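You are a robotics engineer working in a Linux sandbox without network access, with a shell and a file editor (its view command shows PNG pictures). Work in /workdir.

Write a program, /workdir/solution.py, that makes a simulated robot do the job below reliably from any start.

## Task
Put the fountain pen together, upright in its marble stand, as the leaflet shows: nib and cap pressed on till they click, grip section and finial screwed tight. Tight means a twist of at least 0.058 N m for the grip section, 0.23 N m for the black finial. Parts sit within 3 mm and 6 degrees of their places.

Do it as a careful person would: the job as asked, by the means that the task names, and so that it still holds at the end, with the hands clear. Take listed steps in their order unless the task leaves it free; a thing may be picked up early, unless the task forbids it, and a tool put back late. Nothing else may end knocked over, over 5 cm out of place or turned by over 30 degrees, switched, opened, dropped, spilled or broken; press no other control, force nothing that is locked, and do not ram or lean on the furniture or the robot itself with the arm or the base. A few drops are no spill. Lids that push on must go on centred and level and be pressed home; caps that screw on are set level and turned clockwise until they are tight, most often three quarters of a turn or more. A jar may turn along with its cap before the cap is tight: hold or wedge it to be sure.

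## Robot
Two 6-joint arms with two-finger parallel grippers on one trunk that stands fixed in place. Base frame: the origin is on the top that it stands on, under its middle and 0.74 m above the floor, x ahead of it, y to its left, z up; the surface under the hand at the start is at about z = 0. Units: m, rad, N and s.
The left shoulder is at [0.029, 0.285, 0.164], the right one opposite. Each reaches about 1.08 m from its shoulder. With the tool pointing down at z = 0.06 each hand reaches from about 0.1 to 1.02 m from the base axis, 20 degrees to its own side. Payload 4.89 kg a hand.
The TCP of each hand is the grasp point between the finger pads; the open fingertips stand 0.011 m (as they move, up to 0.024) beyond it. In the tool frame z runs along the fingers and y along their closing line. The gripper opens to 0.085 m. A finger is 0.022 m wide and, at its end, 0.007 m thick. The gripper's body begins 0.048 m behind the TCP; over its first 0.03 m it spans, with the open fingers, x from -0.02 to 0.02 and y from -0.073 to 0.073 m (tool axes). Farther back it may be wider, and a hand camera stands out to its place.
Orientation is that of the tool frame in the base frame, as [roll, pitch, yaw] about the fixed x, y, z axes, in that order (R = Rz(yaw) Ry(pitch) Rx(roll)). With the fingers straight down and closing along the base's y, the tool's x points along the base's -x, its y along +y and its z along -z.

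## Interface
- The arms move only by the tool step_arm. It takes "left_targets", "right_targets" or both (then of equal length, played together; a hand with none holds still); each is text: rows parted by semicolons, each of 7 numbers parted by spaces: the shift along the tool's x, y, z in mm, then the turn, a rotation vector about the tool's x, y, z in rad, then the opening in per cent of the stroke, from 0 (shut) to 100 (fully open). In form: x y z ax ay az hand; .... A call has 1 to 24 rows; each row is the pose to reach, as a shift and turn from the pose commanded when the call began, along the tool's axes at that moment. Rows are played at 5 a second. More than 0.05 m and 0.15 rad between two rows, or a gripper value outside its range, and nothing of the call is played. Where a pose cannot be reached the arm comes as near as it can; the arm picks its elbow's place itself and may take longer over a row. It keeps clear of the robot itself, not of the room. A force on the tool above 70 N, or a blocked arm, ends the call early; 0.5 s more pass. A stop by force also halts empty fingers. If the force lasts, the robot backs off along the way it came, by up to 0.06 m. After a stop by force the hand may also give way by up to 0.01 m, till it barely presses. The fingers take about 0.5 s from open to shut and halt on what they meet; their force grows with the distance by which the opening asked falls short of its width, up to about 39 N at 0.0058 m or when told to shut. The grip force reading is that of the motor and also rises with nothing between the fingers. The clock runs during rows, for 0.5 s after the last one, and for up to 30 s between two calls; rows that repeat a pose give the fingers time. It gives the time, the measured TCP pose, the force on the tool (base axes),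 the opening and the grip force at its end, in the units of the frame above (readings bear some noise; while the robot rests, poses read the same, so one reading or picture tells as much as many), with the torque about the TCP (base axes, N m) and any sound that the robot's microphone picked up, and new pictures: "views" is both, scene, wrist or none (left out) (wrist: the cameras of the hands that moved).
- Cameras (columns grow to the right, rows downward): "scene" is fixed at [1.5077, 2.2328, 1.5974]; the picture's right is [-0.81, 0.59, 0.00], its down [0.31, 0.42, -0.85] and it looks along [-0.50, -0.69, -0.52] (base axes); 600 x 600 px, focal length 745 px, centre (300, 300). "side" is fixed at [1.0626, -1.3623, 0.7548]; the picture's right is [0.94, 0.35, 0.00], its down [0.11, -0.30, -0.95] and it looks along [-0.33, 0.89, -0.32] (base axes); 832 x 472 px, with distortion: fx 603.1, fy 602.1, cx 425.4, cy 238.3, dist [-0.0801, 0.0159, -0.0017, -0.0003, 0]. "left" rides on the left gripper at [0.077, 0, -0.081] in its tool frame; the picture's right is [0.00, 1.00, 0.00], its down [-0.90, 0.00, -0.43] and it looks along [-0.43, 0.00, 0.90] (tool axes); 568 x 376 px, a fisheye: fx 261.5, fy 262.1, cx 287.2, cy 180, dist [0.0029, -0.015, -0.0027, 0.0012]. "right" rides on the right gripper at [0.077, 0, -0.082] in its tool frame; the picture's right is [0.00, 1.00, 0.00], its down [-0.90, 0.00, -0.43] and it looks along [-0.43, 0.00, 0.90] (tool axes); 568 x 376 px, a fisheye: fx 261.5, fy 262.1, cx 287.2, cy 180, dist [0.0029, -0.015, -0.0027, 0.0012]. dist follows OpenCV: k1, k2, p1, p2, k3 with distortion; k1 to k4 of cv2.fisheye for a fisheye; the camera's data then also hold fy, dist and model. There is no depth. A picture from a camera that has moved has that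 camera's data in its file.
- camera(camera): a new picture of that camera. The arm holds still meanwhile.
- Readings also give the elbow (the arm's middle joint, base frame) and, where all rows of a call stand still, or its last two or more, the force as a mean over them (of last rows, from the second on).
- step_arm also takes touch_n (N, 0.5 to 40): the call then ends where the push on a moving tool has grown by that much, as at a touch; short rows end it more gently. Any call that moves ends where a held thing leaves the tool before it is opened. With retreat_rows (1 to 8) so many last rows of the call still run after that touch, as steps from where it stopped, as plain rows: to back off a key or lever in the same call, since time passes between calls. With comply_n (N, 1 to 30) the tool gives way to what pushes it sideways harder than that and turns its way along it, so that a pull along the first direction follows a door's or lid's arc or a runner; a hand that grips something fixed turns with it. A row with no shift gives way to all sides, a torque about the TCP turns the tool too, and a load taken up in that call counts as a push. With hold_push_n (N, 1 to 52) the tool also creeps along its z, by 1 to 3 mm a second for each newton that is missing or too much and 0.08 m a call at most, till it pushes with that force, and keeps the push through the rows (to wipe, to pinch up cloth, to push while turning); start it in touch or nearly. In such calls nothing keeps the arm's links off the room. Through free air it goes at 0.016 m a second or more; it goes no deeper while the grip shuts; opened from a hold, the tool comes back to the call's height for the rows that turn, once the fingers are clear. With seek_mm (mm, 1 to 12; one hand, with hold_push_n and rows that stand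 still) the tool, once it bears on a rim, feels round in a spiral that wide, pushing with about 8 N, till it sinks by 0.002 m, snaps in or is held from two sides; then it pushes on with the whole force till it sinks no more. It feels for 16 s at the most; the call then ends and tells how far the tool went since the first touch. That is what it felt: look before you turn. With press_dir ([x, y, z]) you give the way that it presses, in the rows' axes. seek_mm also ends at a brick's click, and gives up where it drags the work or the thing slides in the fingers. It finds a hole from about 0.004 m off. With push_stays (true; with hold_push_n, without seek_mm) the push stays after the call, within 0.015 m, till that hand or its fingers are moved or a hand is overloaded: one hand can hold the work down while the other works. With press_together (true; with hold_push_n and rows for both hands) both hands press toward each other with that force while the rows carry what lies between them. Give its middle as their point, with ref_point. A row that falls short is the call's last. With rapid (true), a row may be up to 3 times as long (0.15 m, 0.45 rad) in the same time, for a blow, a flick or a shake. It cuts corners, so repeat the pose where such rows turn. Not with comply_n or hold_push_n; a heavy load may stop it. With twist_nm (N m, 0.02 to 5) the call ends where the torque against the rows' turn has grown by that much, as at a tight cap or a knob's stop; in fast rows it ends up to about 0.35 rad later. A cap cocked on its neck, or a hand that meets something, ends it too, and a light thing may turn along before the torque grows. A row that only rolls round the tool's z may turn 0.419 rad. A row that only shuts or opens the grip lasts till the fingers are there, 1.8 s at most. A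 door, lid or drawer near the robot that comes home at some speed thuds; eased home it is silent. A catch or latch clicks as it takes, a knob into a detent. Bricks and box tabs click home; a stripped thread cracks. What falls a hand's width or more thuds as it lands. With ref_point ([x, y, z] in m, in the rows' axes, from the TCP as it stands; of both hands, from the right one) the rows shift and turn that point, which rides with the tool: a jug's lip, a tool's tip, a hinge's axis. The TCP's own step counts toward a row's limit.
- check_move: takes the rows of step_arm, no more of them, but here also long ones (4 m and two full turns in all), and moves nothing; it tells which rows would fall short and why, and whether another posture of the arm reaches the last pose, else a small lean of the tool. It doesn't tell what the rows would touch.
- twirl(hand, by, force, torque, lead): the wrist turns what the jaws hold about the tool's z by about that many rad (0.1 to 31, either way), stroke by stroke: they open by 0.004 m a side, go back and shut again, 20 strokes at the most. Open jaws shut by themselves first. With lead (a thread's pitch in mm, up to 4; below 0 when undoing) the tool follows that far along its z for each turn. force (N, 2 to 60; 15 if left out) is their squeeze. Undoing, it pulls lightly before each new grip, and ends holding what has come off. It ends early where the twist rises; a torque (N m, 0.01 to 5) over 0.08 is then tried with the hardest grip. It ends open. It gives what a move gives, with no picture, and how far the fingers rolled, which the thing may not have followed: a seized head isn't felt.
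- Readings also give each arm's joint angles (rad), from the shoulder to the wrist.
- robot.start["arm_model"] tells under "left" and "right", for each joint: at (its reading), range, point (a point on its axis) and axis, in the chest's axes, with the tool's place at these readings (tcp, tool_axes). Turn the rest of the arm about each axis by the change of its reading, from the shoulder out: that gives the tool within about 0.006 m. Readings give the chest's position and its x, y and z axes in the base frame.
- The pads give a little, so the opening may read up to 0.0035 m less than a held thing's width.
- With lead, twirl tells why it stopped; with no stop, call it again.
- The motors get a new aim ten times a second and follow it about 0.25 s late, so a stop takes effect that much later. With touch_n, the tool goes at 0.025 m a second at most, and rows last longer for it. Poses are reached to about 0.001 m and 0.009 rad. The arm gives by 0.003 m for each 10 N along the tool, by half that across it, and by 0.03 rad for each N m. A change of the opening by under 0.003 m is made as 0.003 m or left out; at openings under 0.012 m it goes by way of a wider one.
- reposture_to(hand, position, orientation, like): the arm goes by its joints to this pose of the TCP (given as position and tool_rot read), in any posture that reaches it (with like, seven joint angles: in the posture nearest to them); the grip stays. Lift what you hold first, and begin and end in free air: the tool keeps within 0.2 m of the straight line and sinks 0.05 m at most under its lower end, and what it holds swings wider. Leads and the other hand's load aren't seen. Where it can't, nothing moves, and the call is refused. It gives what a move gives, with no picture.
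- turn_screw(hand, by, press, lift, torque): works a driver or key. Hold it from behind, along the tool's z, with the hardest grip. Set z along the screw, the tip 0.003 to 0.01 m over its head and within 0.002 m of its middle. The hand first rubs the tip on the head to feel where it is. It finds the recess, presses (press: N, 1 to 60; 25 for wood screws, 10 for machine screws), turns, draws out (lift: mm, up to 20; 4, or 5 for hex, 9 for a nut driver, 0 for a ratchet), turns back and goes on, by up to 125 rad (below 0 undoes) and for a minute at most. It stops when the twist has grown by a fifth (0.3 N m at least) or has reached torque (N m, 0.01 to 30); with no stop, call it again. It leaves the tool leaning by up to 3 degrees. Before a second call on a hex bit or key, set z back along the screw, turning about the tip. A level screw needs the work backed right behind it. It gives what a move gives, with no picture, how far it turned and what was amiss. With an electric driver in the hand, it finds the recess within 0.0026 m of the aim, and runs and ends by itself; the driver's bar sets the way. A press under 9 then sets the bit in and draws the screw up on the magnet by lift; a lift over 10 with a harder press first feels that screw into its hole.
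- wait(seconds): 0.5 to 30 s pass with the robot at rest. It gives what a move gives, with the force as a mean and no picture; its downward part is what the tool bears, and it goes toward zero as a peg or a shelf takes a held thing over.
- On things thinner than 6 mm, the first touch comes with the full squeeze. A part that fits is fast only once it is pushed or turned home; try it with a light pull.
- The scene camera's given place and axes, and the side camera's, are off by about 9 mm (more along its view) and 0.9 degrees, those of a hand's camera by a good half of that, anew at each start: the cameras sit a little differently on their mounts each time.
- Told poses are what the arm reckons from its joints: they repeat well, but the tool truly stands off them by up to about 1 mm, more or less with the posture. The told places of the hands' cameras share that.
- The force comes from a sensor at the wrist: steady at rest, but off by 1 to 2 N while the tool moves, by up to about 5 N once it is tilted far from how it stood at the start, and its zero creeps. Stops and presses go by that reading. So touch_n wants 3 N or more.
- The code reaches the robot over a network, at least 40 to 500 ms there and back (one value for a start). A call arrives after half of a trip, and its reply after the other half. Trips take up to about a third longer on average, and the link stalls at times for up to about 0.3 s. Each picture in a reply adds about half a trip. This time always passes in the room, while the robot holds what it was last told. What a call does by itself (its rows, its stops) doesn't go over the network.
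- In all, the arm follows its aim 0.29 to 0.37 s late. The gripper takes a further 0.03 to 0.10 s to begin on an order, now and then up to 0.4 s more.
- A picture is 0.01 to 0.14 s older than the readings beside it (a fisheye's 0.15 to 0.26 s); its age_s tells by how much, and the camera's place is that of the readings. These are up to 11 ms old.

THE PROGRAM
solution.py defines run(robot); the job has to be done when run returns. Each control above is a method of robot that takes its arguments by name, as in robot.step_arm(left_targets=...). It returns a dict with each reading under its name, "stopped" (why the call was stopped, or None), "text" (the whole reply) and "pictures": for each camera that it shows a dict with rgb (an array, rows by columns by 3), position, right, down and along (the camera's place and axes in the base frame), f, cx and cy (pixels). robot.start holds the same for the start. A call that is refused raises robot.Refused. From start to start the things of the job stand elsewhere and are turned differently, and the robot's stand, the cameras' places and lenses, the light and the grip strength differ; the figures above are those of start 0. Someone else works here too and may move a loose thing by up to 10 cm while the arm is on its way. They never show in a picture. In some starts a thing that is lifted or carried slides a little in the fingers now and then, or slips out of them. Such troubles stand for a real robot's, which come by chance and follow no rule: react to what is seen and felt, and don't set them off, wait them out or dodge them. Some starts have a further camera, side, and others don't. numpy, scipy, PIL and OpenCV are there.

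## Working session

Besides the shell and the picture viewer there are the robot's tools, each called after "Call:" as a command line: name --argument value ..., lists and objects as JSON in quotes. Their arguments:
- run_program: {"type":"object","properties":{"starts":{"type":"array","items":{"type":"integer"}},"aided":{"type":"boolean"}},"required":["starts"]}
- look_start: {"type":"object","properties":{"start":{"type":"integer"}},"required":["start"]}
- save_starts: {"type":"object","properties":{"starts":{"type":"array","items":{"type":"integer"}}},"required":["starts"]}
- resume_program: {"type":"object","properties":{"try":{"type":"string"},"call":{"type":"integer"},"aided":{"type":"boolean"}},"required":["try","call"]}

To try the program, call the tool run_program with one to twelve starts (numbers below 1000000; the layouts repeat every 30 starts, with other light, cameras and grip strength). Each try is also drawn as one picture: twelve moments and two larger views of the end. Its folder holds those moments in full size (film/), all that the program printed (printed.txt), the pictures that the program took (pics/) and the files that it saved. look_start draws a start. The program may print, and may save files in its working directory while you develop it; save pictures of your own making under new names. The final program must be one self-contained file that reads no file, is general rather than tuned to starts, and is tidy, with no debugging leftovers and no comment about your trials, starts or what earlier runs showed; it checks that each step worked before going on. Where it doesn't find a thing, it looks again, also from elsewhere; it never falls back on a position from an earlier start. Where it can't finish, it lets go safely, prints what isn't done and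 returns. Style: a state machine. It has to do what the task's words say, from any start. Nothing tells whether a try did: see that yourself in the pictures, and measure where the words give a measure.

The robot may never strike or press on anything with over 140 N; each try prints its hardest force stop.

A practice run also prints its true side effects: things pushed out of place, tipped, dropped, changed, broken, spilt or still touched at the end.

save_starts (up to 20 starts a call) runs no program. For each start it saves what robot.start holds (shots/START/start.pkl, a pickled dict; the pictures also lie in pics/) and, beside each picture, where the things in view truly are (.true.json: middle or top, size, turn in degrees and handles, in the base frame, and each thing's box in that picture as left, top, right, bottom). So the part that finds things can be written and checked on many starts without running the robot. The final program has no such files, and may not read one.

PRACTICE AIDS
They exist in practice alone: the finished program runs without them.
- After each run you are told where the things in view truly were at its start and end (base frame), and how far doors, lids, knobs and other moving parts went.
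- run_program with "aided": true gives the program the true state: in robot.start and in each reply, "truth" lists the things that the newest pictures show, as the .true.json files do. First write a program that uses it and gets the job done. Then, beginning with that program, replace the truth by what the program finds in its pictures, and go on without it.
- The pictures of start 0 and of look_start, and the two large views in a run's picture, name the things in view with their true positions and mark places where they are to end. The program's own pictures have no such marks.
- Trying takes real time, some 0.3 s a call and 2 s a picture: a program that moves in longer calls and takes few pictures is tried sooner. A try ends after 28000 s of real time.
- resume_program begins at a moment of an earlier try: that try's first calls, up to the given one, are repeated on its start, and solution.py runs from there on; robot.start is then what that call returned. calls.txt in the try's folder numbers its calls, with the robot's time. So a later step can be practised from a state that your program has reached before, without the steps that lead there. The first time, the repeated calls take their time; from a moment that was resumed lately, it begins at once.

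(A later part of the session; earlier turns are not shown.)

```bash
cd /workdir; ls; ls src dev; wc -l src/*.py; cat solution.py
```

```text
dev
pics
runs
shots
solution.py
src
start0
tmp
truth.txt
dev:
__pycache__
a1.py
base.py
build.py
c1.py
c10.py
c11.py
c12.py
c13.py
c14.py
c15.py
c2.py
c3.py
c4.py
c5.py
c6.py
c7.py
c8.py
c9.py
drv.py
dry.py
e1.py
ed.py
exp.py
f1.py
g1.py
g2.py
g3.py
g4.py
g5.py
g6.py
g7.py
g8.py
g9.py
h1.py
h2.py
h3.py
h4.py
h5.py
h6.py
job.py
kin.py
ld.py
lg.sh
lib.py
mon.sh
moved.py
n1.py
n2.py
off.py
p1.py
p10.py
p11.py
p12.py
p2.py
p3.py
p4.py
p5.py
p6.py
p7.py
p8.py
p9.py
q1.py
q2.py
q3.py
q4.py
q5.py
q6.py
q7.py
r1.py
r2.py
r3.py
r4.py
r5.py
r6.py
r7.py
r8.py
r9.py
rel.py
runsim.sh
sim.py
sv.py
t1.py
t2.py
t3.py
tl.py
v1.py
v2.py
v3.py
v4.py
v5.py
v6.py
v7.py
vdev.py
view.py
yaws.py

src:
s00_head.py
s10_shape.py
s20_things.py
s30_view.py
s40_arm.py
s50_rig.py
s60_plan.py
s70_find.py
s75_pen.py
s80_grasp.py
s85_work.py
s90_job.py
   117 src/s00_head.py
   143 src/s10_shape.py
   138 src/s20_things.py
   232 src/s30_view.py
   146 src/s40_arm.py
   117 src/s50_rig.py
   168 src/s60_plan.py
   276 src/s70_find.py
    52 src/s75_pen.py
   317 src/s80_grasp.py
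   195 src/s85_work.py
   445 src/s90_job.py
  2346 total
exec(open('/workdir/dev/job.py').read())
run=make()
```

```bash
cd /workdir; cat src/s90_job.py
```

```text
# ---------------------------------------------------------------------------
# The job, as a state machine: each state is a method that gives the next one
# ---------------------------------------------------------------------------

State = enum.Enum("State", "SURVEY NEXT SEARCH FIND PICK SHOVE LAY_DOWN CARRY ALIGN INSERT VERIFY "
                           "PRESS FACE REFACE HOLD SCREW TIGHTEN SQUARE RELOCATE RECOVER GIVE_UP FINISH DONE")
# How often a state may come up for one part.
PATIENCE = collections.defaultdict(lambda: 12, {State.SURVEY: 4, State.SEARCH: 70, State.FIND: 25, State.ALIGN: 30})
# What ends a step: a trouble, or a reckoning that what was seen or read leaves without an answer.
FAILURES = (Trouble, ValueError, TypeError, LookupError, cv2.error)
# For the left hand, and mirrored for the right: x, y, z over the board, azimuth, lean, opening.
SURVEY_POSES = [(0.03, 0.2, 0.15, -90, 0, 0.085), (0.04, 0.06, 0.13, -140, 0, 0.03), (0.08, 0.1, 0.13, 0, 10, 0.05),
                (0.02, 0.16, 0.15, 90, 0, 0.015)]
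SEARCH_SPOTS = grid([0.15, 0.02, -0.11], [0.36, 0.22, 0.075, -0.075, -0.22, -0.36], [0.0])


class Job(Worker):
    def __init__(self, robot):
        super().__init__(robot)
        self.todo = [None] + PARTS
        self.visits = collections.Counter()
        self.doubts = []
        self.trouble = None
        self.hand = self.spin = self.axis = self.lay = self.team = None
        self.spots, self.refuted, self.tried = [], [], []

    @property
    def part(self):
        return self.todo[0]

    def run(self):
        state = State.SURVEY
        while state is not State.DONE:
            state = self.step(state)

    def step(self, state):
        self.visits[state] += 1
        if self.visits[state] > PATIENCE[state]:
            self.trouble = f"{state.name.lower()} did not succeed; the last trouble: {self.trouble}"
            state = State.GIVE_UP
        try:
            return getattr(self, state.name.lower())()
        except FAILURES as trouble:
            self.trouble = trouble
            return State.RELOCATE if isinstance(trouble, Moved) else State.RECOVER

    def survey(self):
        """Find the board, calibrate the cameras on it, and note where the parts seem to be."""
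        rig, scene, views = self.rig, self.scene, []
        for hand in HANDS:
            rise, spin = (0, 90) if self.visits[State.SURVEY] == 1 else (0.05, -50)
            rig.slide(hand, shifted(rig.tool(hand), rise * EZ) @ turn(EZ, spin * SIDE[hand]))
            rig.grey[hand] = None
            views.append(rig.look(hand, mat_points(pose([0.5, 0, MAT_TOP]))))
        scene.site = scene.board = scene.stand = find_marks(views, STAND_MARKS + PEG_MARKS[:1], [0])
        if scene.board is None:
            return State.SURVEY
        scene.loose = {part: scene.board @ part.holder for part in PARTS if part.holder is not None}
        for hand in HANDS:
            self.mover.park(OTHER[hand])
            for x, y, z, azimuth, lean, opening in SURVEY_POSES:
                tool = scene.board @ pose([x, y * SIDE[hand], z]) @ aimed(azimuth * SIDE[hand], lean)
                if self.mover.try_go(hand, tool, opening):
                    views.append(self.look(hand))
        if calibrate(rig, scene, views).support()[0] < 0.4:
            return State.SURVEY
        scene.loose = {part: T for part, (merit, T) in locate(scene, views, PARTS).items() if merit > LIKELY}
        return State.NEXT

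    def next(self):
        self.todo.pop(0)
        self.visits.clear()
        self.spots, self.refuted, self.tried = [], [], []
        self.rig.heard = ""
        return State.FIND if self.todo else State.FINISH

    def note(self, views, point, least):
        """Take from pictures of a place where the present part is, and the others that are near or unknown.

        Gives the merit of the present part's sighting."""
        follow(self.scene, views)
        loose = self.scene.loose
        parts = [part for part in self.todo if part not in loose or np.linalg.norm(part.middle(loose[part]) - point) < 0.15]
        seen = locate(self.scene, views, parts)
        loose.pop(self.part, None)
        loose.update({part: T for part, (merit, T) in seen.items() if merit > (least if part is self.part else SURE)})
        return seen.get(self.part, [0])[0]

    def search(self):
        """Look over the board for the part, one place after the other; now and then on the pen, if it has been there."""
        part, loose, visits = self.part, self.scene.loose, self.visits[State.SEARCH]
        if self.visits[State.VERIFY] and visits % 20 == 7:
            self.scene.pen[part] = pose(part.release * EZ)
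            return State.VERIFY
        self.spots = self.spots or list(apply(self.scene.board, SEARCH_SPOTS))
        spot, toward = self.spots.pop(0), heading(137 * visits)
        view = self.view_of(spot, (0.2, 0.25), lambda along: 3 + along @ toward)
        merit = self.note([view], spot, LIKELY) if view else 0
        if part in loose and merit < SURE and sum(apart(part, loose[part], T) < 0.015 for T in self.refuted) > visits // 18:
            del loose[part]
        return State.FIND if part in loose else State.SEARCH

    def search_near(self, point):
        self.spots = sorted([point * [1, 1, 0] + MAT_TOP * EZ, *apply(self.scene.board, SEARCH_SPOTS)],
                            key=lambda spot: np.linalg.norm(spot - point))
        return State.SEARCH

    def find(self):
        """Look closely, from two sides, at where the part is thought to be."""
        part, scene = self.part, self.scene
        if part not in scene.loose and part not in scene.untouched:
            return State.SEARCH
        thought, views = scene.loose[part] if part in scene.loose else scene.board @ part.holder, []
        point = part.middle(thought)
        toward = heading(azimuth_of(thought[:3, 2]) + 45 + 110 * self.visits[State.FIND])
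        for _ in range(2):
            views.append(self.view_of(point, (0.15, 0.18), lambda along: 1.2 + along @ toward))
            if views[-1] is None:
                raise Trouble(f"no camera gets near the {part.name}")
            toward = np.cross(EZ, unit(point - views[-1].T[:3, 3]))
        self.note(views, point, SURE if self.visits[State.FIND] < 4 else LIKELY)
        if part in scene.loose:
            return State.PICK if apart(part, scene.loose[part], thought) < 0.03 else State.FIND
        self.refuted.append(thought)
        return State.SEARCH if self.spots else self.search_near(point)

    def approach(self, grasps):
        """Take a hand to above the first of some grasps that it gets to; gives that grasp, or None."""
        for grasp in grasps:
            if self.mover.go(grasp.hand, backed(grasp.tool, HOVER), grasp.opening):
                self.hand, self.spots = grasp.hand, []
                self.tried.append(grasp.tool)
                return grasp
        return None

    def untried(self, grasps, count):
        """The first so many of some grasps that are unlike those that have failed."""
        def new(grasp):
            ways = [inv(T) @ grasp.tool for T in self.tried]
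            return all(np.linalg.norm(way[:3, 3]) > 0.004 or np.linalg.norm(rotvec(way)) > 0.3 for way in ways)

        return itertools.islice(filter(new, grasps), count)

    def pick(self):
        """Take the part so that it can go onto the pen; failing that, just so as to lay it down better."""
        part, planner = self.part, self.planner
        self.lay = self.scene.loose[part]
        grasp = (self.approach(best_first(self.untried(planner.direct(part, self.lay, {}), 12))[:4])
                 or self.approach(self.untried(planner.reachable(part, planner.pinches(part, self.lay)), 6)))
        if grasp is None:
            return State.SHOVE
        self.take(part, grasp)
        return State.CARRY if grasp.style else State.LAY_DOWN

    def shove(self):
        """Push a part that the jaws can't get round out into the open."""
        part, planner = self.part, self.planner
        shove = self.approach(self.untried(planner.reachable(part, planner.shoves(part, self.lay)), 8))
        if shove is None:
            self.tried = []
            raise Trouble(f"the jaws can't get at the {part.name}")
        self.push(part, shove)
        return State.FIND

    def lay_down(self):
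        """Lay the part in an open place, turned so that it can be grasped well."""
        part, hold = self.scene.held[self.hand]
        self.draw_up(self.hand)
        for P in itertools.islice(self.planner.resting_places(self.hand, part, hold, self.lay, {}), 8):
            if self.mover.go(self.hand, shifted(P @ inv(hold), 0.03 * EZ)):
                self.set_down(self.hand, P)
                return State.FIND
        raise Trouble(f"there is no place to lay the {part.name} down")

    def carry(self):
        """Bring the part over the pen, and the other hand to where it sees both."""
        rig, scene, hand = self.rig, self.scene, self.hand
        part, hold = scene.held[hand]
        self.draw_up(hand)
        for _, self.spin in self.planner.spins(hand, part, hold)[:6]:
            tools = [scene.on_axis(z, self.spin) @ inv(hold) for z in (part.entry + 0.005, part.release, top_station(part))]
            if self.mover.go(hand, tools[2]):
                marks = ring_marks(scene.on_axis(part.entry), part.width / 2, -0.006, 0.008)
                sight = unit(marks.mean(0) - (tools[0] @ MOUNT)[:3, 3])
                self.post(hand, tools + [backed(tools[1], HOVER)], rig.width(hand), marks,
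                          lambda along: (0.6 + abs(along @ unit(np.cross(sight, EZ)))) * np.linalg.norm(np.cross(along, sight)))
                return State.ALIGN
        return State.LAY_DOWN

    def align(self):
        """See how the part sits in the hand and over the pen, and bring it into line just above it."""
        rig, scene, hand = self.rig, self.scene, self.hand
        part, hold = scene.held[hand]
        middle = apply(hold, part.zone.mean() * EZ)
        slides = [np.zeros(6)] + [sign * np.r_[way] for sign in (1, -1)
                                  for way in ((0, 0, 0.006, 0, 0, 0), (0.006, 0, 0, 0, 0, 0), (0, 0, 0, 0, 0.3, 0))]
        fit = self.fit_pen(hand, part, [about(middle, six) @ hold for six in slides])
        if not self.holding(hand):
            raise Trouble(f"the {part.name} has slipped out")
        if fit.support_of(part)[0] < SEEN:
            return State.LAY_DOWN
        scene.held[hand], self.axis = (part, fit.hold), fit.axis
        height = (inv(fit.axis) @ rig.tool(hand) @ fit.hold)[2, 3]

        def tool_at(z, aside=0.0):
            return fit.axis @ turn(EZ, self.spin) @ pose([aside, 0, z]) @ inv(fit.hold)

        if angle(fit.hold[:3, 2], hold[:3, 2]) > 8 or apart(part, fit.hold, hold) > 0.004:
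            return State.CARRY
        if height > part.entry + 0.009:
            aside = 0.0015 if part is CLIP else 0.0
            rig.slide(hand, tool_at(height, aside))
            self.carefully(hand, rig.slide(hand, tool_at(part.entry + 0.005, aside), 0.004, touch_n=6))
            return State.ALIGN
        rig.settle(hand, tool_at(part.entry + 0.003), fit.hold[:3, 3])
        return State.INSERT

    def insert(self):
        """Lower the part onto the pen, and let go if it has gone on; at a later try, if it has gone most of the way."""
        rig, scene, hand = self.rig, self.scene, self.hand
        part, hold = scene.held[hand]

        def height():
            return (inv(self.axis) @ rig.tool(hand) @ hold)[2, 3]

        rig.shift(hand, (part.release - height()) * self.axis[:3, 2], 0.002, touch_n=8)
        if not self.holding(hand):
            raise Trouble(f"the {part.name} has slipped out")
        if height() > part.release + max(0.0025, (part.entry - part.release) / 3 * (self.visits[State.INSERT] > 1)):
            rig.shift(hand, (part.entry + 0.005 - height()) * self.axis[:3, 2])
            return State.ALIGN if self.visits[State.INSERT] % 3 else State.LAY_DOWN
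        scene.pen[part] = pose(height() * EZ) @ turn(EZ, self.spin)
        del scene.held[hand]
        self.let_go(hand, part.width + GAPE)
        return State.VERIFY

    def verify(self):
        """See that the part sits on the pen, as low and straight as it should before it is fastened."""
        part, scene = self.part, self.scene
        rest, left_at = part.seat + (MM if part.pushes else part.thread), scene.pen[part]
        guesses = [shifted(left_at, (rest - left_at[2, 3]) * EZ)] + [left_at] * bool(abs(left_at[2, 3] - rest) > 0.003)
        guesses += [part.end_for_end(left_at)] * (part is GRIP)
        if self.visits[State.VERIFY] > 1:
            perched = shifted(left_at, max(part.entry - 0.008 - left_at[2, 3], 0) * EZ)
            guesses += [about(part.middle(perched), [0, 0, 0, *0.45 * heading(phi)]) @ perched for phi in range(0, 360, 60)]
        fit = self.fit_pen(self.hand, part, guesses, enough=1)
        T, seen = fit.pen[part], fit.support_of(part)[0] > SEEN
        if not seen or T[2, 3] > rest + max(0.0025, (part.release - part.seat) / 2) or angle(T[:3, 2], EZ) > 10:
            if self.visits[State.VERIFY] % 3:
                self.surround(part, 120 * self.visits[State.VERIFY])
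                return State.VERIFY
            del scene.pen[part]
            if not seen:
                return self.search_near(scene.stand[:3, 3])
            scene.loose[part] = fit.axis @ T
            return State.PICK
        scene.pen[part] = pose((np.clip(T[2, 3], part.seat, rest) if part.thread else rest) * EZ) @ turn(EZ, spin_of(T))
        return {GRIP: State.HOLD, NIB: State.PRESS, CAP: State.PRESS, CLIP: State.FACE, FINIAL: State.REFACE}.get(part, State.NEXT)

    def turner(self, part, by):
        """Choose the hand and azimuth from which to turn a part of the pen by so much; gives the azimuth and turn."""
        azimuths = np.arange(0, 360, 10)
        if part is CLIP:
            azimuths = np.round(spin_of(self.scene.pen[CLIP])) + grid([0, 180], range(-30, 31, 10)).sum(1)
        for hand in (self.hand, OTHER[self.hand]):
            for other in (self.mover.swept(OTHER[hand], [self.rig.tool(OTHER[hand])]), None):
                way = self.planner.twist(hand, part, azimuths, by, other)
                if way and abs(way[1]) >= min(abs(by), 60):
                    self.hand = hand
                    if other is None:
                        self.mover.make_way(OTHER[hand])
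                    return way
        raise Trouble(f"no hand gets over the {part.name}")

    def press(self):
        """Press the part on, harder each time, till it clicks."""
        part, rig = self.part, self.rig
        azimuth, _ = self.turner(part, 0)
        self.hover(self.hand, part, azimuth)
        self.seize(self.hand, part, azimuth, self.fit_pen(self.hand, part, [self.scene.pen[part]]).axis)
        clicked = False
        for force in part.pushes:
            rig.rows(self.hand, [pose()] * 8, hold_push_n=force)
            clicked = "snap" in rig.heard or "click" in rig.heard
            if clicked:
                break
        rig.rows(self.hand, [pose()] * 5, hold_push_n=2)
        self.release(self.hand, part)
        if not clicked and self.visits[State.PRESS] < 3:
            return State.PRESS
        self.doubts += [f"the {part.name} did not click"] * (not clicked)
        self.scene.pen[part][2, 3] = part.seat
        return State.FACE if part.front else State.NEXT

    def faces_front(self, shown, handle, attempt):
        """Whether the nib or the clip faces the front; if it doesn't, a hand turns it by a part of the pen."""
        rig, scene = self.rig, self.scene
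        azimuth, by = self.turner(handle, -spin_of(scene.pen[shown]))
        self.hover(self.hand, handle, azimuth)
        if attempt == 1 or self.mover.parked(OTHER[self.hand]):
            waiting, gripping = self.over(handle, azimuth)
            tools = [waiting] + [gripping @ turn(EZ, spin) for spin in np.linspace(0, -by, 5)]
            best = scene.stand[:3, 1 if shown is NIB else 0]
            self.post(self.hand, tools, handle.width, ring_marks(scene.on_axis(0.142), 0.006, -0.006, 0.012),
                      lambda along: 0.1 + (along @ best) ** 2 * (shown is NIB or along @ best < 0))
        spins = (0, 40, -40, 80, -80, 130, -130, 180) if attempt == 1 else (0, 15, -15)
        fit = self.fit_pen(self.hand, shown, [scene.pen[shown] @ turn(EZ, spin) for spin in spins], enough=1)
        spin = spin_of(fit.pen[shown])
        scene.pen[shown] = pose(shown.seat * EZ) @ turn(EZ, spin)
        if abs(spin) < (3 if shown is NIB else 2) or attempt > 5:
            self.doubts += [f"the {shown.name} faces {spin:.0f} degrees off the front"] * bool(abs(spin) > 5)
            return True
        azimuth, by = self.turner(handle, -spin)
        self.hover(self.hand, handle, azimuth)
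        self.seize(self.hand, handle, azimuth, fit.axis)
        done, _ = self.roll(self.hand, -by, 10, lift=0.0015 * (handle is CLIP))
        self.release(self.hand, handle)
        scene.pen[shown] = scene.pen[shown] @ turn(EZ, -done)
        return False

    def face(self):
        """Turn the nib or the clip toward the front."""
        return State.NEXT if self.faces_front(self.part, self.part, self.visits[State.FACE]) else State.FACE

    def reface(self):
        """The finial's thread takes with a jolt that may swing the loose clip round: turn that back."""
        return State.HOLD if self.faces_front(CLIP, CLIP, self.visits[State.REFACE]) else State.REFACE

    def square(self):
        """The pen creeps round in the holding hand while the finial is tightened: turn all of it back."""
        return State.NEXT if self.faces_front(CLIP, FINIAL, self.visits[State.SQUARE]) else State.SQUARE

    def hold(self):
        """Hold the pen from the side, so that it can't turn along while the part is screwed on."""
        base = COUNTERHOLD[self.part][0]
        for hand in HANDS:
            self.mover.make_way(hand)
        for holder, H, way in self.planner.teams(self.part)[:6]:
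            self.hand, self.team = OTHER[holder], way
            if (self.mover.go(holder, backed(self.scene.stand @ H, 0.04), base.width + 2 * GAPE)
                    and self.mover.try_go(self.hand, self.over(self.part, way[0])[0], self.part.width + GAPE)):
                axis = self.fit_pen(holder, self.part, [self.scene.pen[self.part]]).axis
                self.reach(holder, axis @ H)
                self.grip(holder, base.width)
                return State.SCREW
        raise Trouble(f"no hand gets to hold the {base.name}")

    def screw(self):
        """Screw the part down by two turns or so, or till it is snug."""
        part, hand, (azimuth, by) = self.part, self.hand, self.team
        fit = self.fit_pen(hand, part, [self.scene.pen[part]])
        if fit.support_of(part)[0] < SEEN:
            raise Trouble(f"the {part.name} is not seen on the pen")
        height = np.clip(fit.pen[part][2, 3], part.seat, part.seat + part.thread)
        self.scene.pen[part] = pose(height * EZ)
        self.seize(hand, part, azimuth, fit.axis)
        turned, snug = 0, False
        while turned < 720 and not snug:
            done, snug = self.stroke(hand, part, -by, 22, 0.1)
            turned += done
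        height = max(height - PITCH * turned / 360, part.seat)
        self.scene.pen[part] = pose(height * EZ)
        if snug and height < part.seat + 0.002:
            return State.TIGHTEN
        self.release(hand, part)
        return State.SCREW

    def tighten(self):
        """Turn on slowly till the twist is well over what is asked."""
        part, hand, tight = self.part, self.hand, False
        for twist in part.torques:
            tight = self.stroke(hand, part, min(-self.team[1], 60), 2.6, twist)[1]
            if tight:
                break
        self.release(hand, part)
        if not tight and self.visits[State.TIGHTEN] < 3:
            return State.SCREW
        self.doubts += [f"the {part.name} may not be tight"] * (not tight)
        self.scene.pen[part] = pose(part.seat * EZ)
        self.let_go(OTHER[hand], self.rig.width(OTHER[hand]) + 2 * GAPE, 0.04)
        return State.SQUARE if part is FINIAL else State.NEXT

    def free_hands(self):
        """Let go of the pen."""
        for hand in HANDS:
            if hand not in self.scene.held and self.rig.opening[hand] == 0:
                self.let_go(hand, self.rig.width(hand) + GAPE, 0.04)

    def relocate(self):
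        """The board or the stand has been moved: find both again from high up."""
        rig, scene = self.rig, self.scene
        self.free_hands()
        for hand in sorted(HANDS, key=lambda hand: -rig.tool(hand)[2, 3]):
            rig.shift(hand, max(0.25 - rig.tool(hand)[2, 3], 0.02) * EZ, 0.03)
            self.mover.park(hand)
        views = [self.look(hand) for hand in HANDS]
        board, stand = find_marks(views, PEG_MARKS, range(-15, 16, 3)), find_marks(views, STAND_MARKS, range(-75, 91, 15))
        scene.move_board(scene.board if board is None else board)
        scene.stand = scene.stand if stand is None else stand
        follow(scene, views, doubt=10)
        return State.RECOVER

    def recover(self):
        """After a step that failed: free the hands, and go on from what is known of the part."""
        rig, scene, part, hand = self.rig, self.scene, self.part, self.hand
        if part is None:
            return State.SURVEY
        self.free_hands()
        for arm in HANDS:
            rig.mend_posture(arm, self.mover.PARKED[arm])
        if hand not in scene.held:
            return State.VERIFY if part in scene.pen else State.FIND
        place, on_pen = part.middle(rig.tool(hand) @ scene.held[hand][1]), self.on_pen(hand)
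        rig.shift(hand, 0.02 * EZ)
        if self.holding(hand):
            return State.CARRY
        del scene.held[hand]
        rig.jaws(hand, part.width + GAPE)
        if on_pen is None:
            return self.search_near(place)
        scene.pen[part] = pose(part.entry * EZ) @ turn(EZ, spin_of(on_pen))
        return State.VERIFY

    def give_up(self):
        """Let go safely, and note what is left to do."""
        self.doubts.append(f"{self.trouble}; not put on: " + ", ".join(part.name for part in self.todo if part))
        with contextlib.suppress(*FAILURES):
            self.free_hands()
            if self.hand in self.scene.held:
                self.lay_down()
        return State.FINISH

    def finish(self):
        """Take the hands away, and tell what is not done or could not be made sure of."""
        for hand in HANDS * (self.scene.board is not None):
            with contextlib.suppress(*FAILURES):
                self.mover.make_way(hand)
        print("Not done: " + "; ".join(self.doubts) + "." if self.doubts else "The pen is put together.")
        return State.DONE


def run(robot):
    Job(robot).run()
```

```bash
cd /workdir; cat src/s00_head.py src/s20_things.py src/s50_rig.py
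```

```text
import collections
import contextlib
import dataclasses
import enum
import functools
import itertools

import cv2
import numpy as np
from scipy.spatial.transform import Rotation

MM = 0.001
EX, EY, EZ = np.eye(3)
HANDS = ("left", "right")
OTHER = {"left": "right", "right": "left"}
SIDE = {"left": 1, "right": -1}


# ---------------------------------------------------------------------------
# Poses, as 4 x 4 matrices
# ---------------------------------------------------------------------------

def unit(v):
    return v / np.linalg.norm(v, axis=-1, keepdims=True)


def rot(vector):
    return cv2.Rodrigues(np.array(vector, float))[0]


def rotvec(R):
    return Rotation.from_matrix(R[:3, :3]).as_rotvec()


def pose(p=(0, 0, 0), R=None):
    T = np.eye(4)
    T[:3, 3] = p
    if R is not None:
        T[:3, :3] = R
    return T


def turn(axis, degrees):
    return pose(R=rot(np.asarray(axis) * np.radians(degrees)))


def nudge(six):
    """The pose of a shift and a rotation vector."""
    return pose(six[:3], rot(six[3:]))


def planar(x, y, yaw):
    return nudge([x, y, 0, 0, 0, yaw])


def inv(T):
    return pose(-T[:3, :3].T @ T[:3, 3], T[:3, :3].T)


def apply(T, points):
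    return np.asarray(points) @ T[:3, :3].T + T[:3, 3]


def shifted(T, by):
    return pose(by) @ T


def axes(z, x):
    """Axes with the given z, and with x as near as can be to the given one."""
    z = unit(np.asarray(z, float))
    y = unit(np.cross(z, x))
    return np.column_stack([np.cross(y, z), y, z])


def heading(degrees):
    return np.array([np.cos(np.radians(degrees)), np.sin(np.radians(degrees)), 0.0])


def azimuth_of(vector):
    return np.degrees(np.arctan2(vector[1], vector[0]))


def spin_of(T):
    return azimuth_of(T[:3, 0])


def angle(a, b):
    return np.degrees(np.arctan2(np.linalg.norm(np.cross(a, b)), a @ b))


def ramp(value, zero, one):
    return np.clip((value - zero) / (one - zero), 0, 1)


def backed(T, by):
    return T @ pose(-by * EZ)


def aimed(azimuth, lean, spin=0.0):
    """Tool leaning from straight down toward an azimuth; at spin 0 its camera trails."""
    down = pose(R=np.diag([-1.0, 1.0, -1.0]))
    return turn(EZ, azimuth) @ turn(EY, -lean) @ down @ turn(EZ, spin)


def grid(*ranges):
    """All combinations of some values, one to a row."""
    return np.stack(np.meshgrid(*ranges, indexing="ij"), -1).reshape(-1, len(ranges))


def about(point, six):
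    """A shift, and a turn about a point."""
    return pose(point) @ nudge(six) @ pose(-np.asarray(point))


def blend(A, B, t):
    """The pose a share t of the way from A to B."""
    return pose(A[:3, 3] + t * (B[:3, 3] - A[:3, 3]), A[:3, :3] @ rot(t * rotvec(inv(A) @ B)))


# ---------------------------------------------------------------------------
# The things.  Parts have z along the pen, from their lower end.  The board's
# frame lies on the mat under the stand's socket, with x toward its front.
# ---------------------------------------------------------------------------

def turned(*steps, bore=0.0, floor=0.0):
    """A profile from (radius, top, material) steps; a bore goes down to a floor, or through."""
    profile, z = [(bore if floor == 0 else 0, 0, steps[0][2])], 0
    for r, top, material in steps:
        profile += [(r, z, material), (r, top, material)]
        z = top
    profile.append((bore, z, material))
    if bore:
        profile += [(bore, floor, material), (0, floor, material)] if floor else [(bore, 0, material)]
    return [point for point, following in zip(profile, profile[1:] + [()]) if point[:2] != following[:2]]


def peg(x, y, *steps):
    return Shape(turned(*[(*step, WOOD)[:3] for step in steps])), pose([x * MM, y * MM, 0])


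def squashed(profile, scale, offset, shell=False):
    """A turned profile, flattened along x and set off the axis."""
    T = pose([offset * MM, 0, 0])
    T[0, 0] = scale
    return Shape(profile, shell=shell), T


MAT_TOP = 0.009
SHEET = Shape(boxes=[(-170, 190, -380, 380, -9, 0, MAT)])
MARBLE = Shape(boxes=[(-39.5, 39.5, -49.45, 49.45, 0, 22, WHITE)])
SOCKET = Shape([(11.9, 22, GOLD), (11.9, 51.8, GOLD), (8.4, 51.8, GOLD), (8.4, 26, GOLD), (0, 26, GOLD)])
PEGS = [peg(90, -120, (16, 25)), peg(90, -200, (11.6, 26)), peg(-10, -120, (8.5, 11.8), (8.4, 12, DIM), (5.5, 18, DIM)),
        peg(-10, -200, (11, 3), (3.5, 9)), peg(-10, 120, (6.9, 45), (2, 50)), peg(-10, 200, (6.9, 7), (2.5, 14)),
        peg(90, 120, (11, 3), (4.8, 15)), peg(90, 200, (13, 3), (6.7, 23))]
STAND = [(SOCKET, pose()), (MARBLE, pose())]
MAT_BOX = pose([0.01, 0, -0.05]), (0.18, 0.38, 0.05)
# What the arms keep clear of besides: the top, the leaflet, its prop and the counter (pose, half sizes, margin).
SURROUNDINGS = [(pose([0, 0, -0.05 - MAT_TOP]), (0.8, 1.2, 0.05), 0.0),
                (pose([-0.168, 0, -MAT_TOP]) @ turn(EY, -30) @ pose([0, 0, 0.153]), (0.002, 0.21, 0.153), 0.002),
                (pose([-0.3625, 0, -MAT_TOP]) @ turn(EY, 15) @ pose([0.01, 0, 0.12]), (0.01, 0.125, 0.12), -0.005),
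                (pose([-0.4, 0.93, 0.1]), (0.6, 0.3, 0.11), 0.015)]


@dataclasses.dataclass(eq=False)
class Part:
    """A part of the pen.  Lengths are given in millimetres; heights on the pen count from the mat."""

    name: str
    shape: Shape
    width: float            # between the jaws
    zone: tuple             # the stretch of its length that the pads may bear on
    lows: tuple             # the heights from which the pads may cover it; the first is for a hand from above
    leans: tuple            # angles between its axis and a tool that is to put it on
    entry: float            # the height of its foot where it first may touch the pen
    release: float          # the height of its foot where the hand lets go, if it doesn't touch sooner
    seat: float             # the height of its foot in its place
    rests: list             # the ways in which it can lie about
    slants: tuple = ()      # further ways, across the mat's edge or against something
    holder: tuple = None    # where it stands at first, if it has such a place
    front: bool = False     # whether its x has to face the front
    pushes: tuple = ()      # for a click fit: the forces to try, one after the other
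    thread: float = 0.0     # for a screw fit: the length of the thread,
    torques: tuple = ()     # and the twists to try for, down to the least that will do

    def __post_init__(self):
        for length in ("width", "zone", "lows", "entry", "release", "seat", "thread"):
            setattr(self, length, MM * np.array(getattr(self, length)))
        self.holder = None if self.holder is None else pose(np.array(self.holder) * MM)
        self.length, self.balls, self.skin = self.shape.bounds[1, 2], self.shape.balls(), self.shape.skin()

    def middle(self, T):
        return apply(T, self.shape.middle)

    def end_for_end(self, T):
        return T @ inverted(self.length / MM)


def lying(radius, roll=0.0, rise=0.0):
    return pose([0, 0, radius * MM * np.cos(np.radians(rise))]) @ turn(EY, 90 - rise) @ turn(EZ, roll)


def inverted(length):
    return pose([0, 0, length * MM]) @ turn(EY, 180)


BARREL = Part(
    "barrel", Shape([(0, 0, TEAL), (7.3, 0, TEAL), (7.7, 1, TEAL), (7.7, 65.6, TEAL), (6.05, 65.6, GOLD),
                     (6.05, 77, GOLD), (5, 79, GOLD), (4.4, 79, GOLD), (4.4, 12, GOLD), (0, 12, GOLD)]),
    width=15.6, zone=(30, 65), lows=(48, 40), leans=(0, 15, 30, 45, 60, 75), entry=52, release=25.5, seat=26,
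    rests=[lying(7.8), pose()], holder=(90, -120, 4))
CARTRIDGE = Part(
    "ink cartridge", Shape([(0, 0, BLUE), (3.45, 0, BLUE), (3.45, 65.3, WHITE), (2.4, 68, WHITE), (2.4, 73, WHITE),
                            (0, 73, WHITE)]),
    width=7, zone=(30, 65), lows=(57,), leans=(0, 15, 30, 45, 60, 90), entry=105, release=54, seat=38,
    rests=[lying(3.5)], holder=(90, -200, 4))
BAND = Part(
    "gold band", Shape(turned((9.55, 6, GOLD), bore=6.8)),
    width=19.4, zone=(0, 6), lows=(1.5, 0, -2), leans=(0, 15, 30, 45, 60), entry=111, release=93.5, seat=92,
    rests=[pose(), lying(9.7)], holder=(-10, -120, 12))
GRIP = Part(
    "grip section", Shape([(0, 0, BLACK), (7.45, 0, BLACK), (7.4, 8, BLACK), (6.95, 15, BLACK), (6.5, 22, BLACK),
                           (7.4, 26.7, BLACK), (7.1, 28, BLACK), (0, 28, BLACK)]),
    width=14.8, zone=(0, 12), lows=(4, 1), leans=(0, 45, 60, 75, 90), entry=111, release=101.3, seat=98,
    rests=[lying(7.4), pose(), inverted(28)], thread=4, torques=(0.21, 0.16, 0.1))
NIB = Part(
    "gold nib", Shape([(0, 0, BLACK), (2.2, 0, BLACK), (2.8, 1, BLACK), (2.8, 9, BLACK), (4.9, 9, BLACK),
                       (4.9, 17.8, BLACK), (0, 17.8, BLACK)],
                      extras=[squashed([(3.45, 17.8, GOLD), (4.15, 25.8, GOLD), (2.05, 33, GOLD), (0.2, 38.7, GOLD)],
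                                       0.83, 0.55, shell=True),
                              squashed([(2.8, 17.8, BLACK), (1.7, 31, BLACK), (0, 31, BLACK)], 1.0, -0.4)]),
    width=9.8, zone=(9, 17.8), lows=(9.5,), leans=(0, 45, 55, 90), entry=126, release=121.8, seat=117,
    rests=[lying(4.8, roll) for roll in (103, -103, 0, 180)], front=True, pushes=(13, 20, 28))
CAP = Part(
    "cap", Shape([(0, 0, TEAL), (9.5, 0, TEAL), (9.5, 63.7, TEAL), (2.9, 63.7, GOLD), (2.9, 74.5, GOLD),
                  (2.2, 76, GOLD), (0, 76, GOLD)]),
    width=19, zone=(10, 63), lows=(40, 25), leans=(0, 45, 60, 75, 90), entry=128, release=98.5, seat=98,
    rests=[lying(9.5), pose()], pushes=(22, 32, 44))
CLIP = Part(
    "pocket clip", Shape(turned((9.6, 4.7, GOLD), bore=3.8),
                         boxes=[(9, 12.8, -2.4, 2.4, 1, 3.8, GOLD), (11.8, 12.9, -2.4, 2.4, -35, 1, GOLD),
                                (10.9, 13, -2.5, 2.5, -40, -35, GOLD)]),
    width=19.2, zone=(0, 4.7), lows=(1.2, -1.5), leans=(0, 45, 55, 70, 90), entry=174, release=167, seat=162,
    rests=[lying(9.6, 51), lying(9.6, -51), lying(9.6, 115, 17), lying(9.6, -115, 17), lying(9.6, 180, 27),
           inverted(4.7)],
    slants=[lying(9.6, side * roll, rise) for side in (1, -1) for roll, rise in ((55, 13), (85, -5), (110, 28), (135, 8), (165, 38))],
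    front=True)
FINIAL = Part(
    "black finial", Shape([(0, 0, BLACK), (8.9, 0, BLACK), (8.9, 10.5, BLACK), (7.8, 13.4, BLACK),
                           (5.4, 16.2, BLACK), (2.5, 17.7, BLACK), (0, 18, BLACK)]),
    width=17.8, zone=(0, 10.5), lows=(3, 0), leans=(0, 15, 30, 45, 60, 75, 90), entry=174, release=172.4, seat=166.8,
    rests=[pose(), lying(8.9), inverted(18)], thread=6, torques=(0.33, 0.28, 0.25))
PARTS = [BARREL, CARTRIDGE, BAND, GRIP, NIB, CAP, CLIP, FINIAL]
# While a part is screwed on, the other hand holds this part, at one of these heights.
COUNTERHOLD = {GRIP: (BARREL, (0.073, 0.069)), FINIAL: (CAP, (0.11, 0.1085, 0.107))}
PITCH = 1 * MM


# ---------------------------------------------------------------------------
# The robot: readings, rows and pictures
# ---------------------------------------------------------------------------

STROKE = 0.085
SHORT = "the arm fell short"
MOUNT = pose([0.077, 0, -0.081], axes([-0.4307, 0, 0.9025], EY))


class Trouble(Exception):
    """A step did not work."""


class Moved(Trouble):
    """The board or the stand is not where it was."""


class Rig:
    def __init__(self, robot):
        self.robot = robot
        self.read = dict(robot.start)
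        self.arms = {hand: Arm(robot.start, hand) for hand in HANDS}
        self.offset = {hand: np.zeros(3) for hand in HANDS}
        self.mount = {hand: MOUNT for hand in HANDS}
        self.grey = {hand: None for hand in HANDS}
        self.opening = {hand: min(self.width(hand), STROKE) for hand in HANDS}
        self.heard = ""

    def call(self, name, **arguments):
        try:
            reply = getattr(self.robot, name)(**arguments)
        except self.robot.Refused as refusal:
            raise Trouble(f"{name} was refused: {refusal}") from None
        self.read.update(reply)
        self.heard += str(reply.get("heard") or "")
        return reply

    def tool(self, hand):
        R = Rotation.from_euler("xyz", self.read[hand + "_tool_rot"]).as_matrix()
        return pose(self.offset[hand] + self.read[hand + "_position"], R)

    def width(self, hand):
        return self.read[hand + "_grip_width"]

    def force(self, hand):
        return np.array(self.read[hand + "_contact_force"])

    def torque(self, hand):
        return np.array(self.read[hand + "_wrist_torque"])

    def rows(self, hand, steps, openings=None, **options):
        """Play rows, each a pose in the tool's present frame; the jaws stay as they are, or take an opening in each.

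        Like the other moves, it gives why it was stopped, or None."""
        openings = openings or [self.opening[hand]] * len(steps)
        self.opening[hand] = openings[-1]
        text = ";".join("%.2f %.2f %.2f %.4f %.4f %.4f %.1f" % (*T[:3, 3] / MM, *rotvec(T), 100 * min(opening / STROKE, 1))
                        for T, opening in zip(steps, openings))
        goal = self.tool(hand) @ steps[-1]
        stopped = self.call("step_arm", **{hand + "_targets": text}, **options)["stopped"]
        miss = inv(goal) @ self.tool(hand)
        far = np.linalg.norm(miss[:3, 3]) > 0.015 or np.linalg.norm(rotvec(miss)) > 0.15
        return stopped or (SHORT if far else None)

    def play(self, hand, poses, **options):
        """Follow poses, one to a row."""
        for first in range(0, len(poses), 22):
            here = inv(self.tool(hand))
            if stopped := self.rows(hand, [here @ T for T in poses[first:first + 22]], **options):
                return stopped
        return None

    def slide(self, hand, goal, step=0.012, **options):
        """Go straight to a pose, by rows of a given length."""
        here = self.tool(hand)
        way = inv(here) @ goal
        count = int(max(np.linalg.norm(way[:3, 3]) / step, np.linalg.norm(rotvec(way)) / 0.1)) + 1
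        return self.play(hand, [blend(here, goal, (i + 1) / count) for i in range(count)], **options)

    def shift(self, hand, by, step=0.012, **options):
        """Move by a vector from the commanded pose, so that a settled aim is kept."""
        count = int(np.linalg.norm(by) / step) + 1
        for first in range(0, count, 24):
            way = self.tool(hand)[:3, :3].T @ by / count
            if stopped := self.rows(hand, [pose(way * (i + 1)) for i in range(min(24, count - first))], **options):
                return stopped
        return None

    def settle(self, hand, goal, point, within=0.00025, tries=12):
        """Bring a point of the tool over where a goal has it.  Small steps only take along with a
        larger one, so the tool bobs up and down meanwhile."""
        for attempt in range(tries):
            self.slide(hand, shifted(goal, 0.002 * (attempt % 2) * EZ))
            miss = apply(self.tool(hand), point) - apply(goal, point)
            if np.linalg.norm(miss[:2]) < within + 0.00004 * attempt:
                break

    def jaws(self, hand, opening):
        return self.rows(hand, [pose()] * 2, [opening] * 2)

    def mend_posture(self, hand, refuge):
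        """If an arm has left its usual posture, take it to a pose in that posture."""
        arm = self.arms[hand]
        usual = arm.joints(self.tool(hand), strict=False)
        if usual is None or np.abs(usual - np.delete(self.read[hand + "_joint angles"], 2)).max() > 0.3:
            self.call("reposture_to", hand=hand, position=refuge[:3, 3].tolist(),
                      orientation=Rotation.from_matrix(refuge[:3, :3]).as_euler("xyz").tolist(),
                      like=np.insert(arm.joints(refuge), 2, 0).tolist())

    def look(self, hand, mat_points):
        picture = self.call("camera", camera=hand)["pictures"][hand]
        view = View(picture, hand, {h: self.tool(h) for h in HANDS}, {h: self.width(h) for h in HANDS})
        view.T = view.tools[hand] @ self.mount[hand]
        self.grey[hand] = view.balance(mat_points, self.grey[hand])
        return view
```

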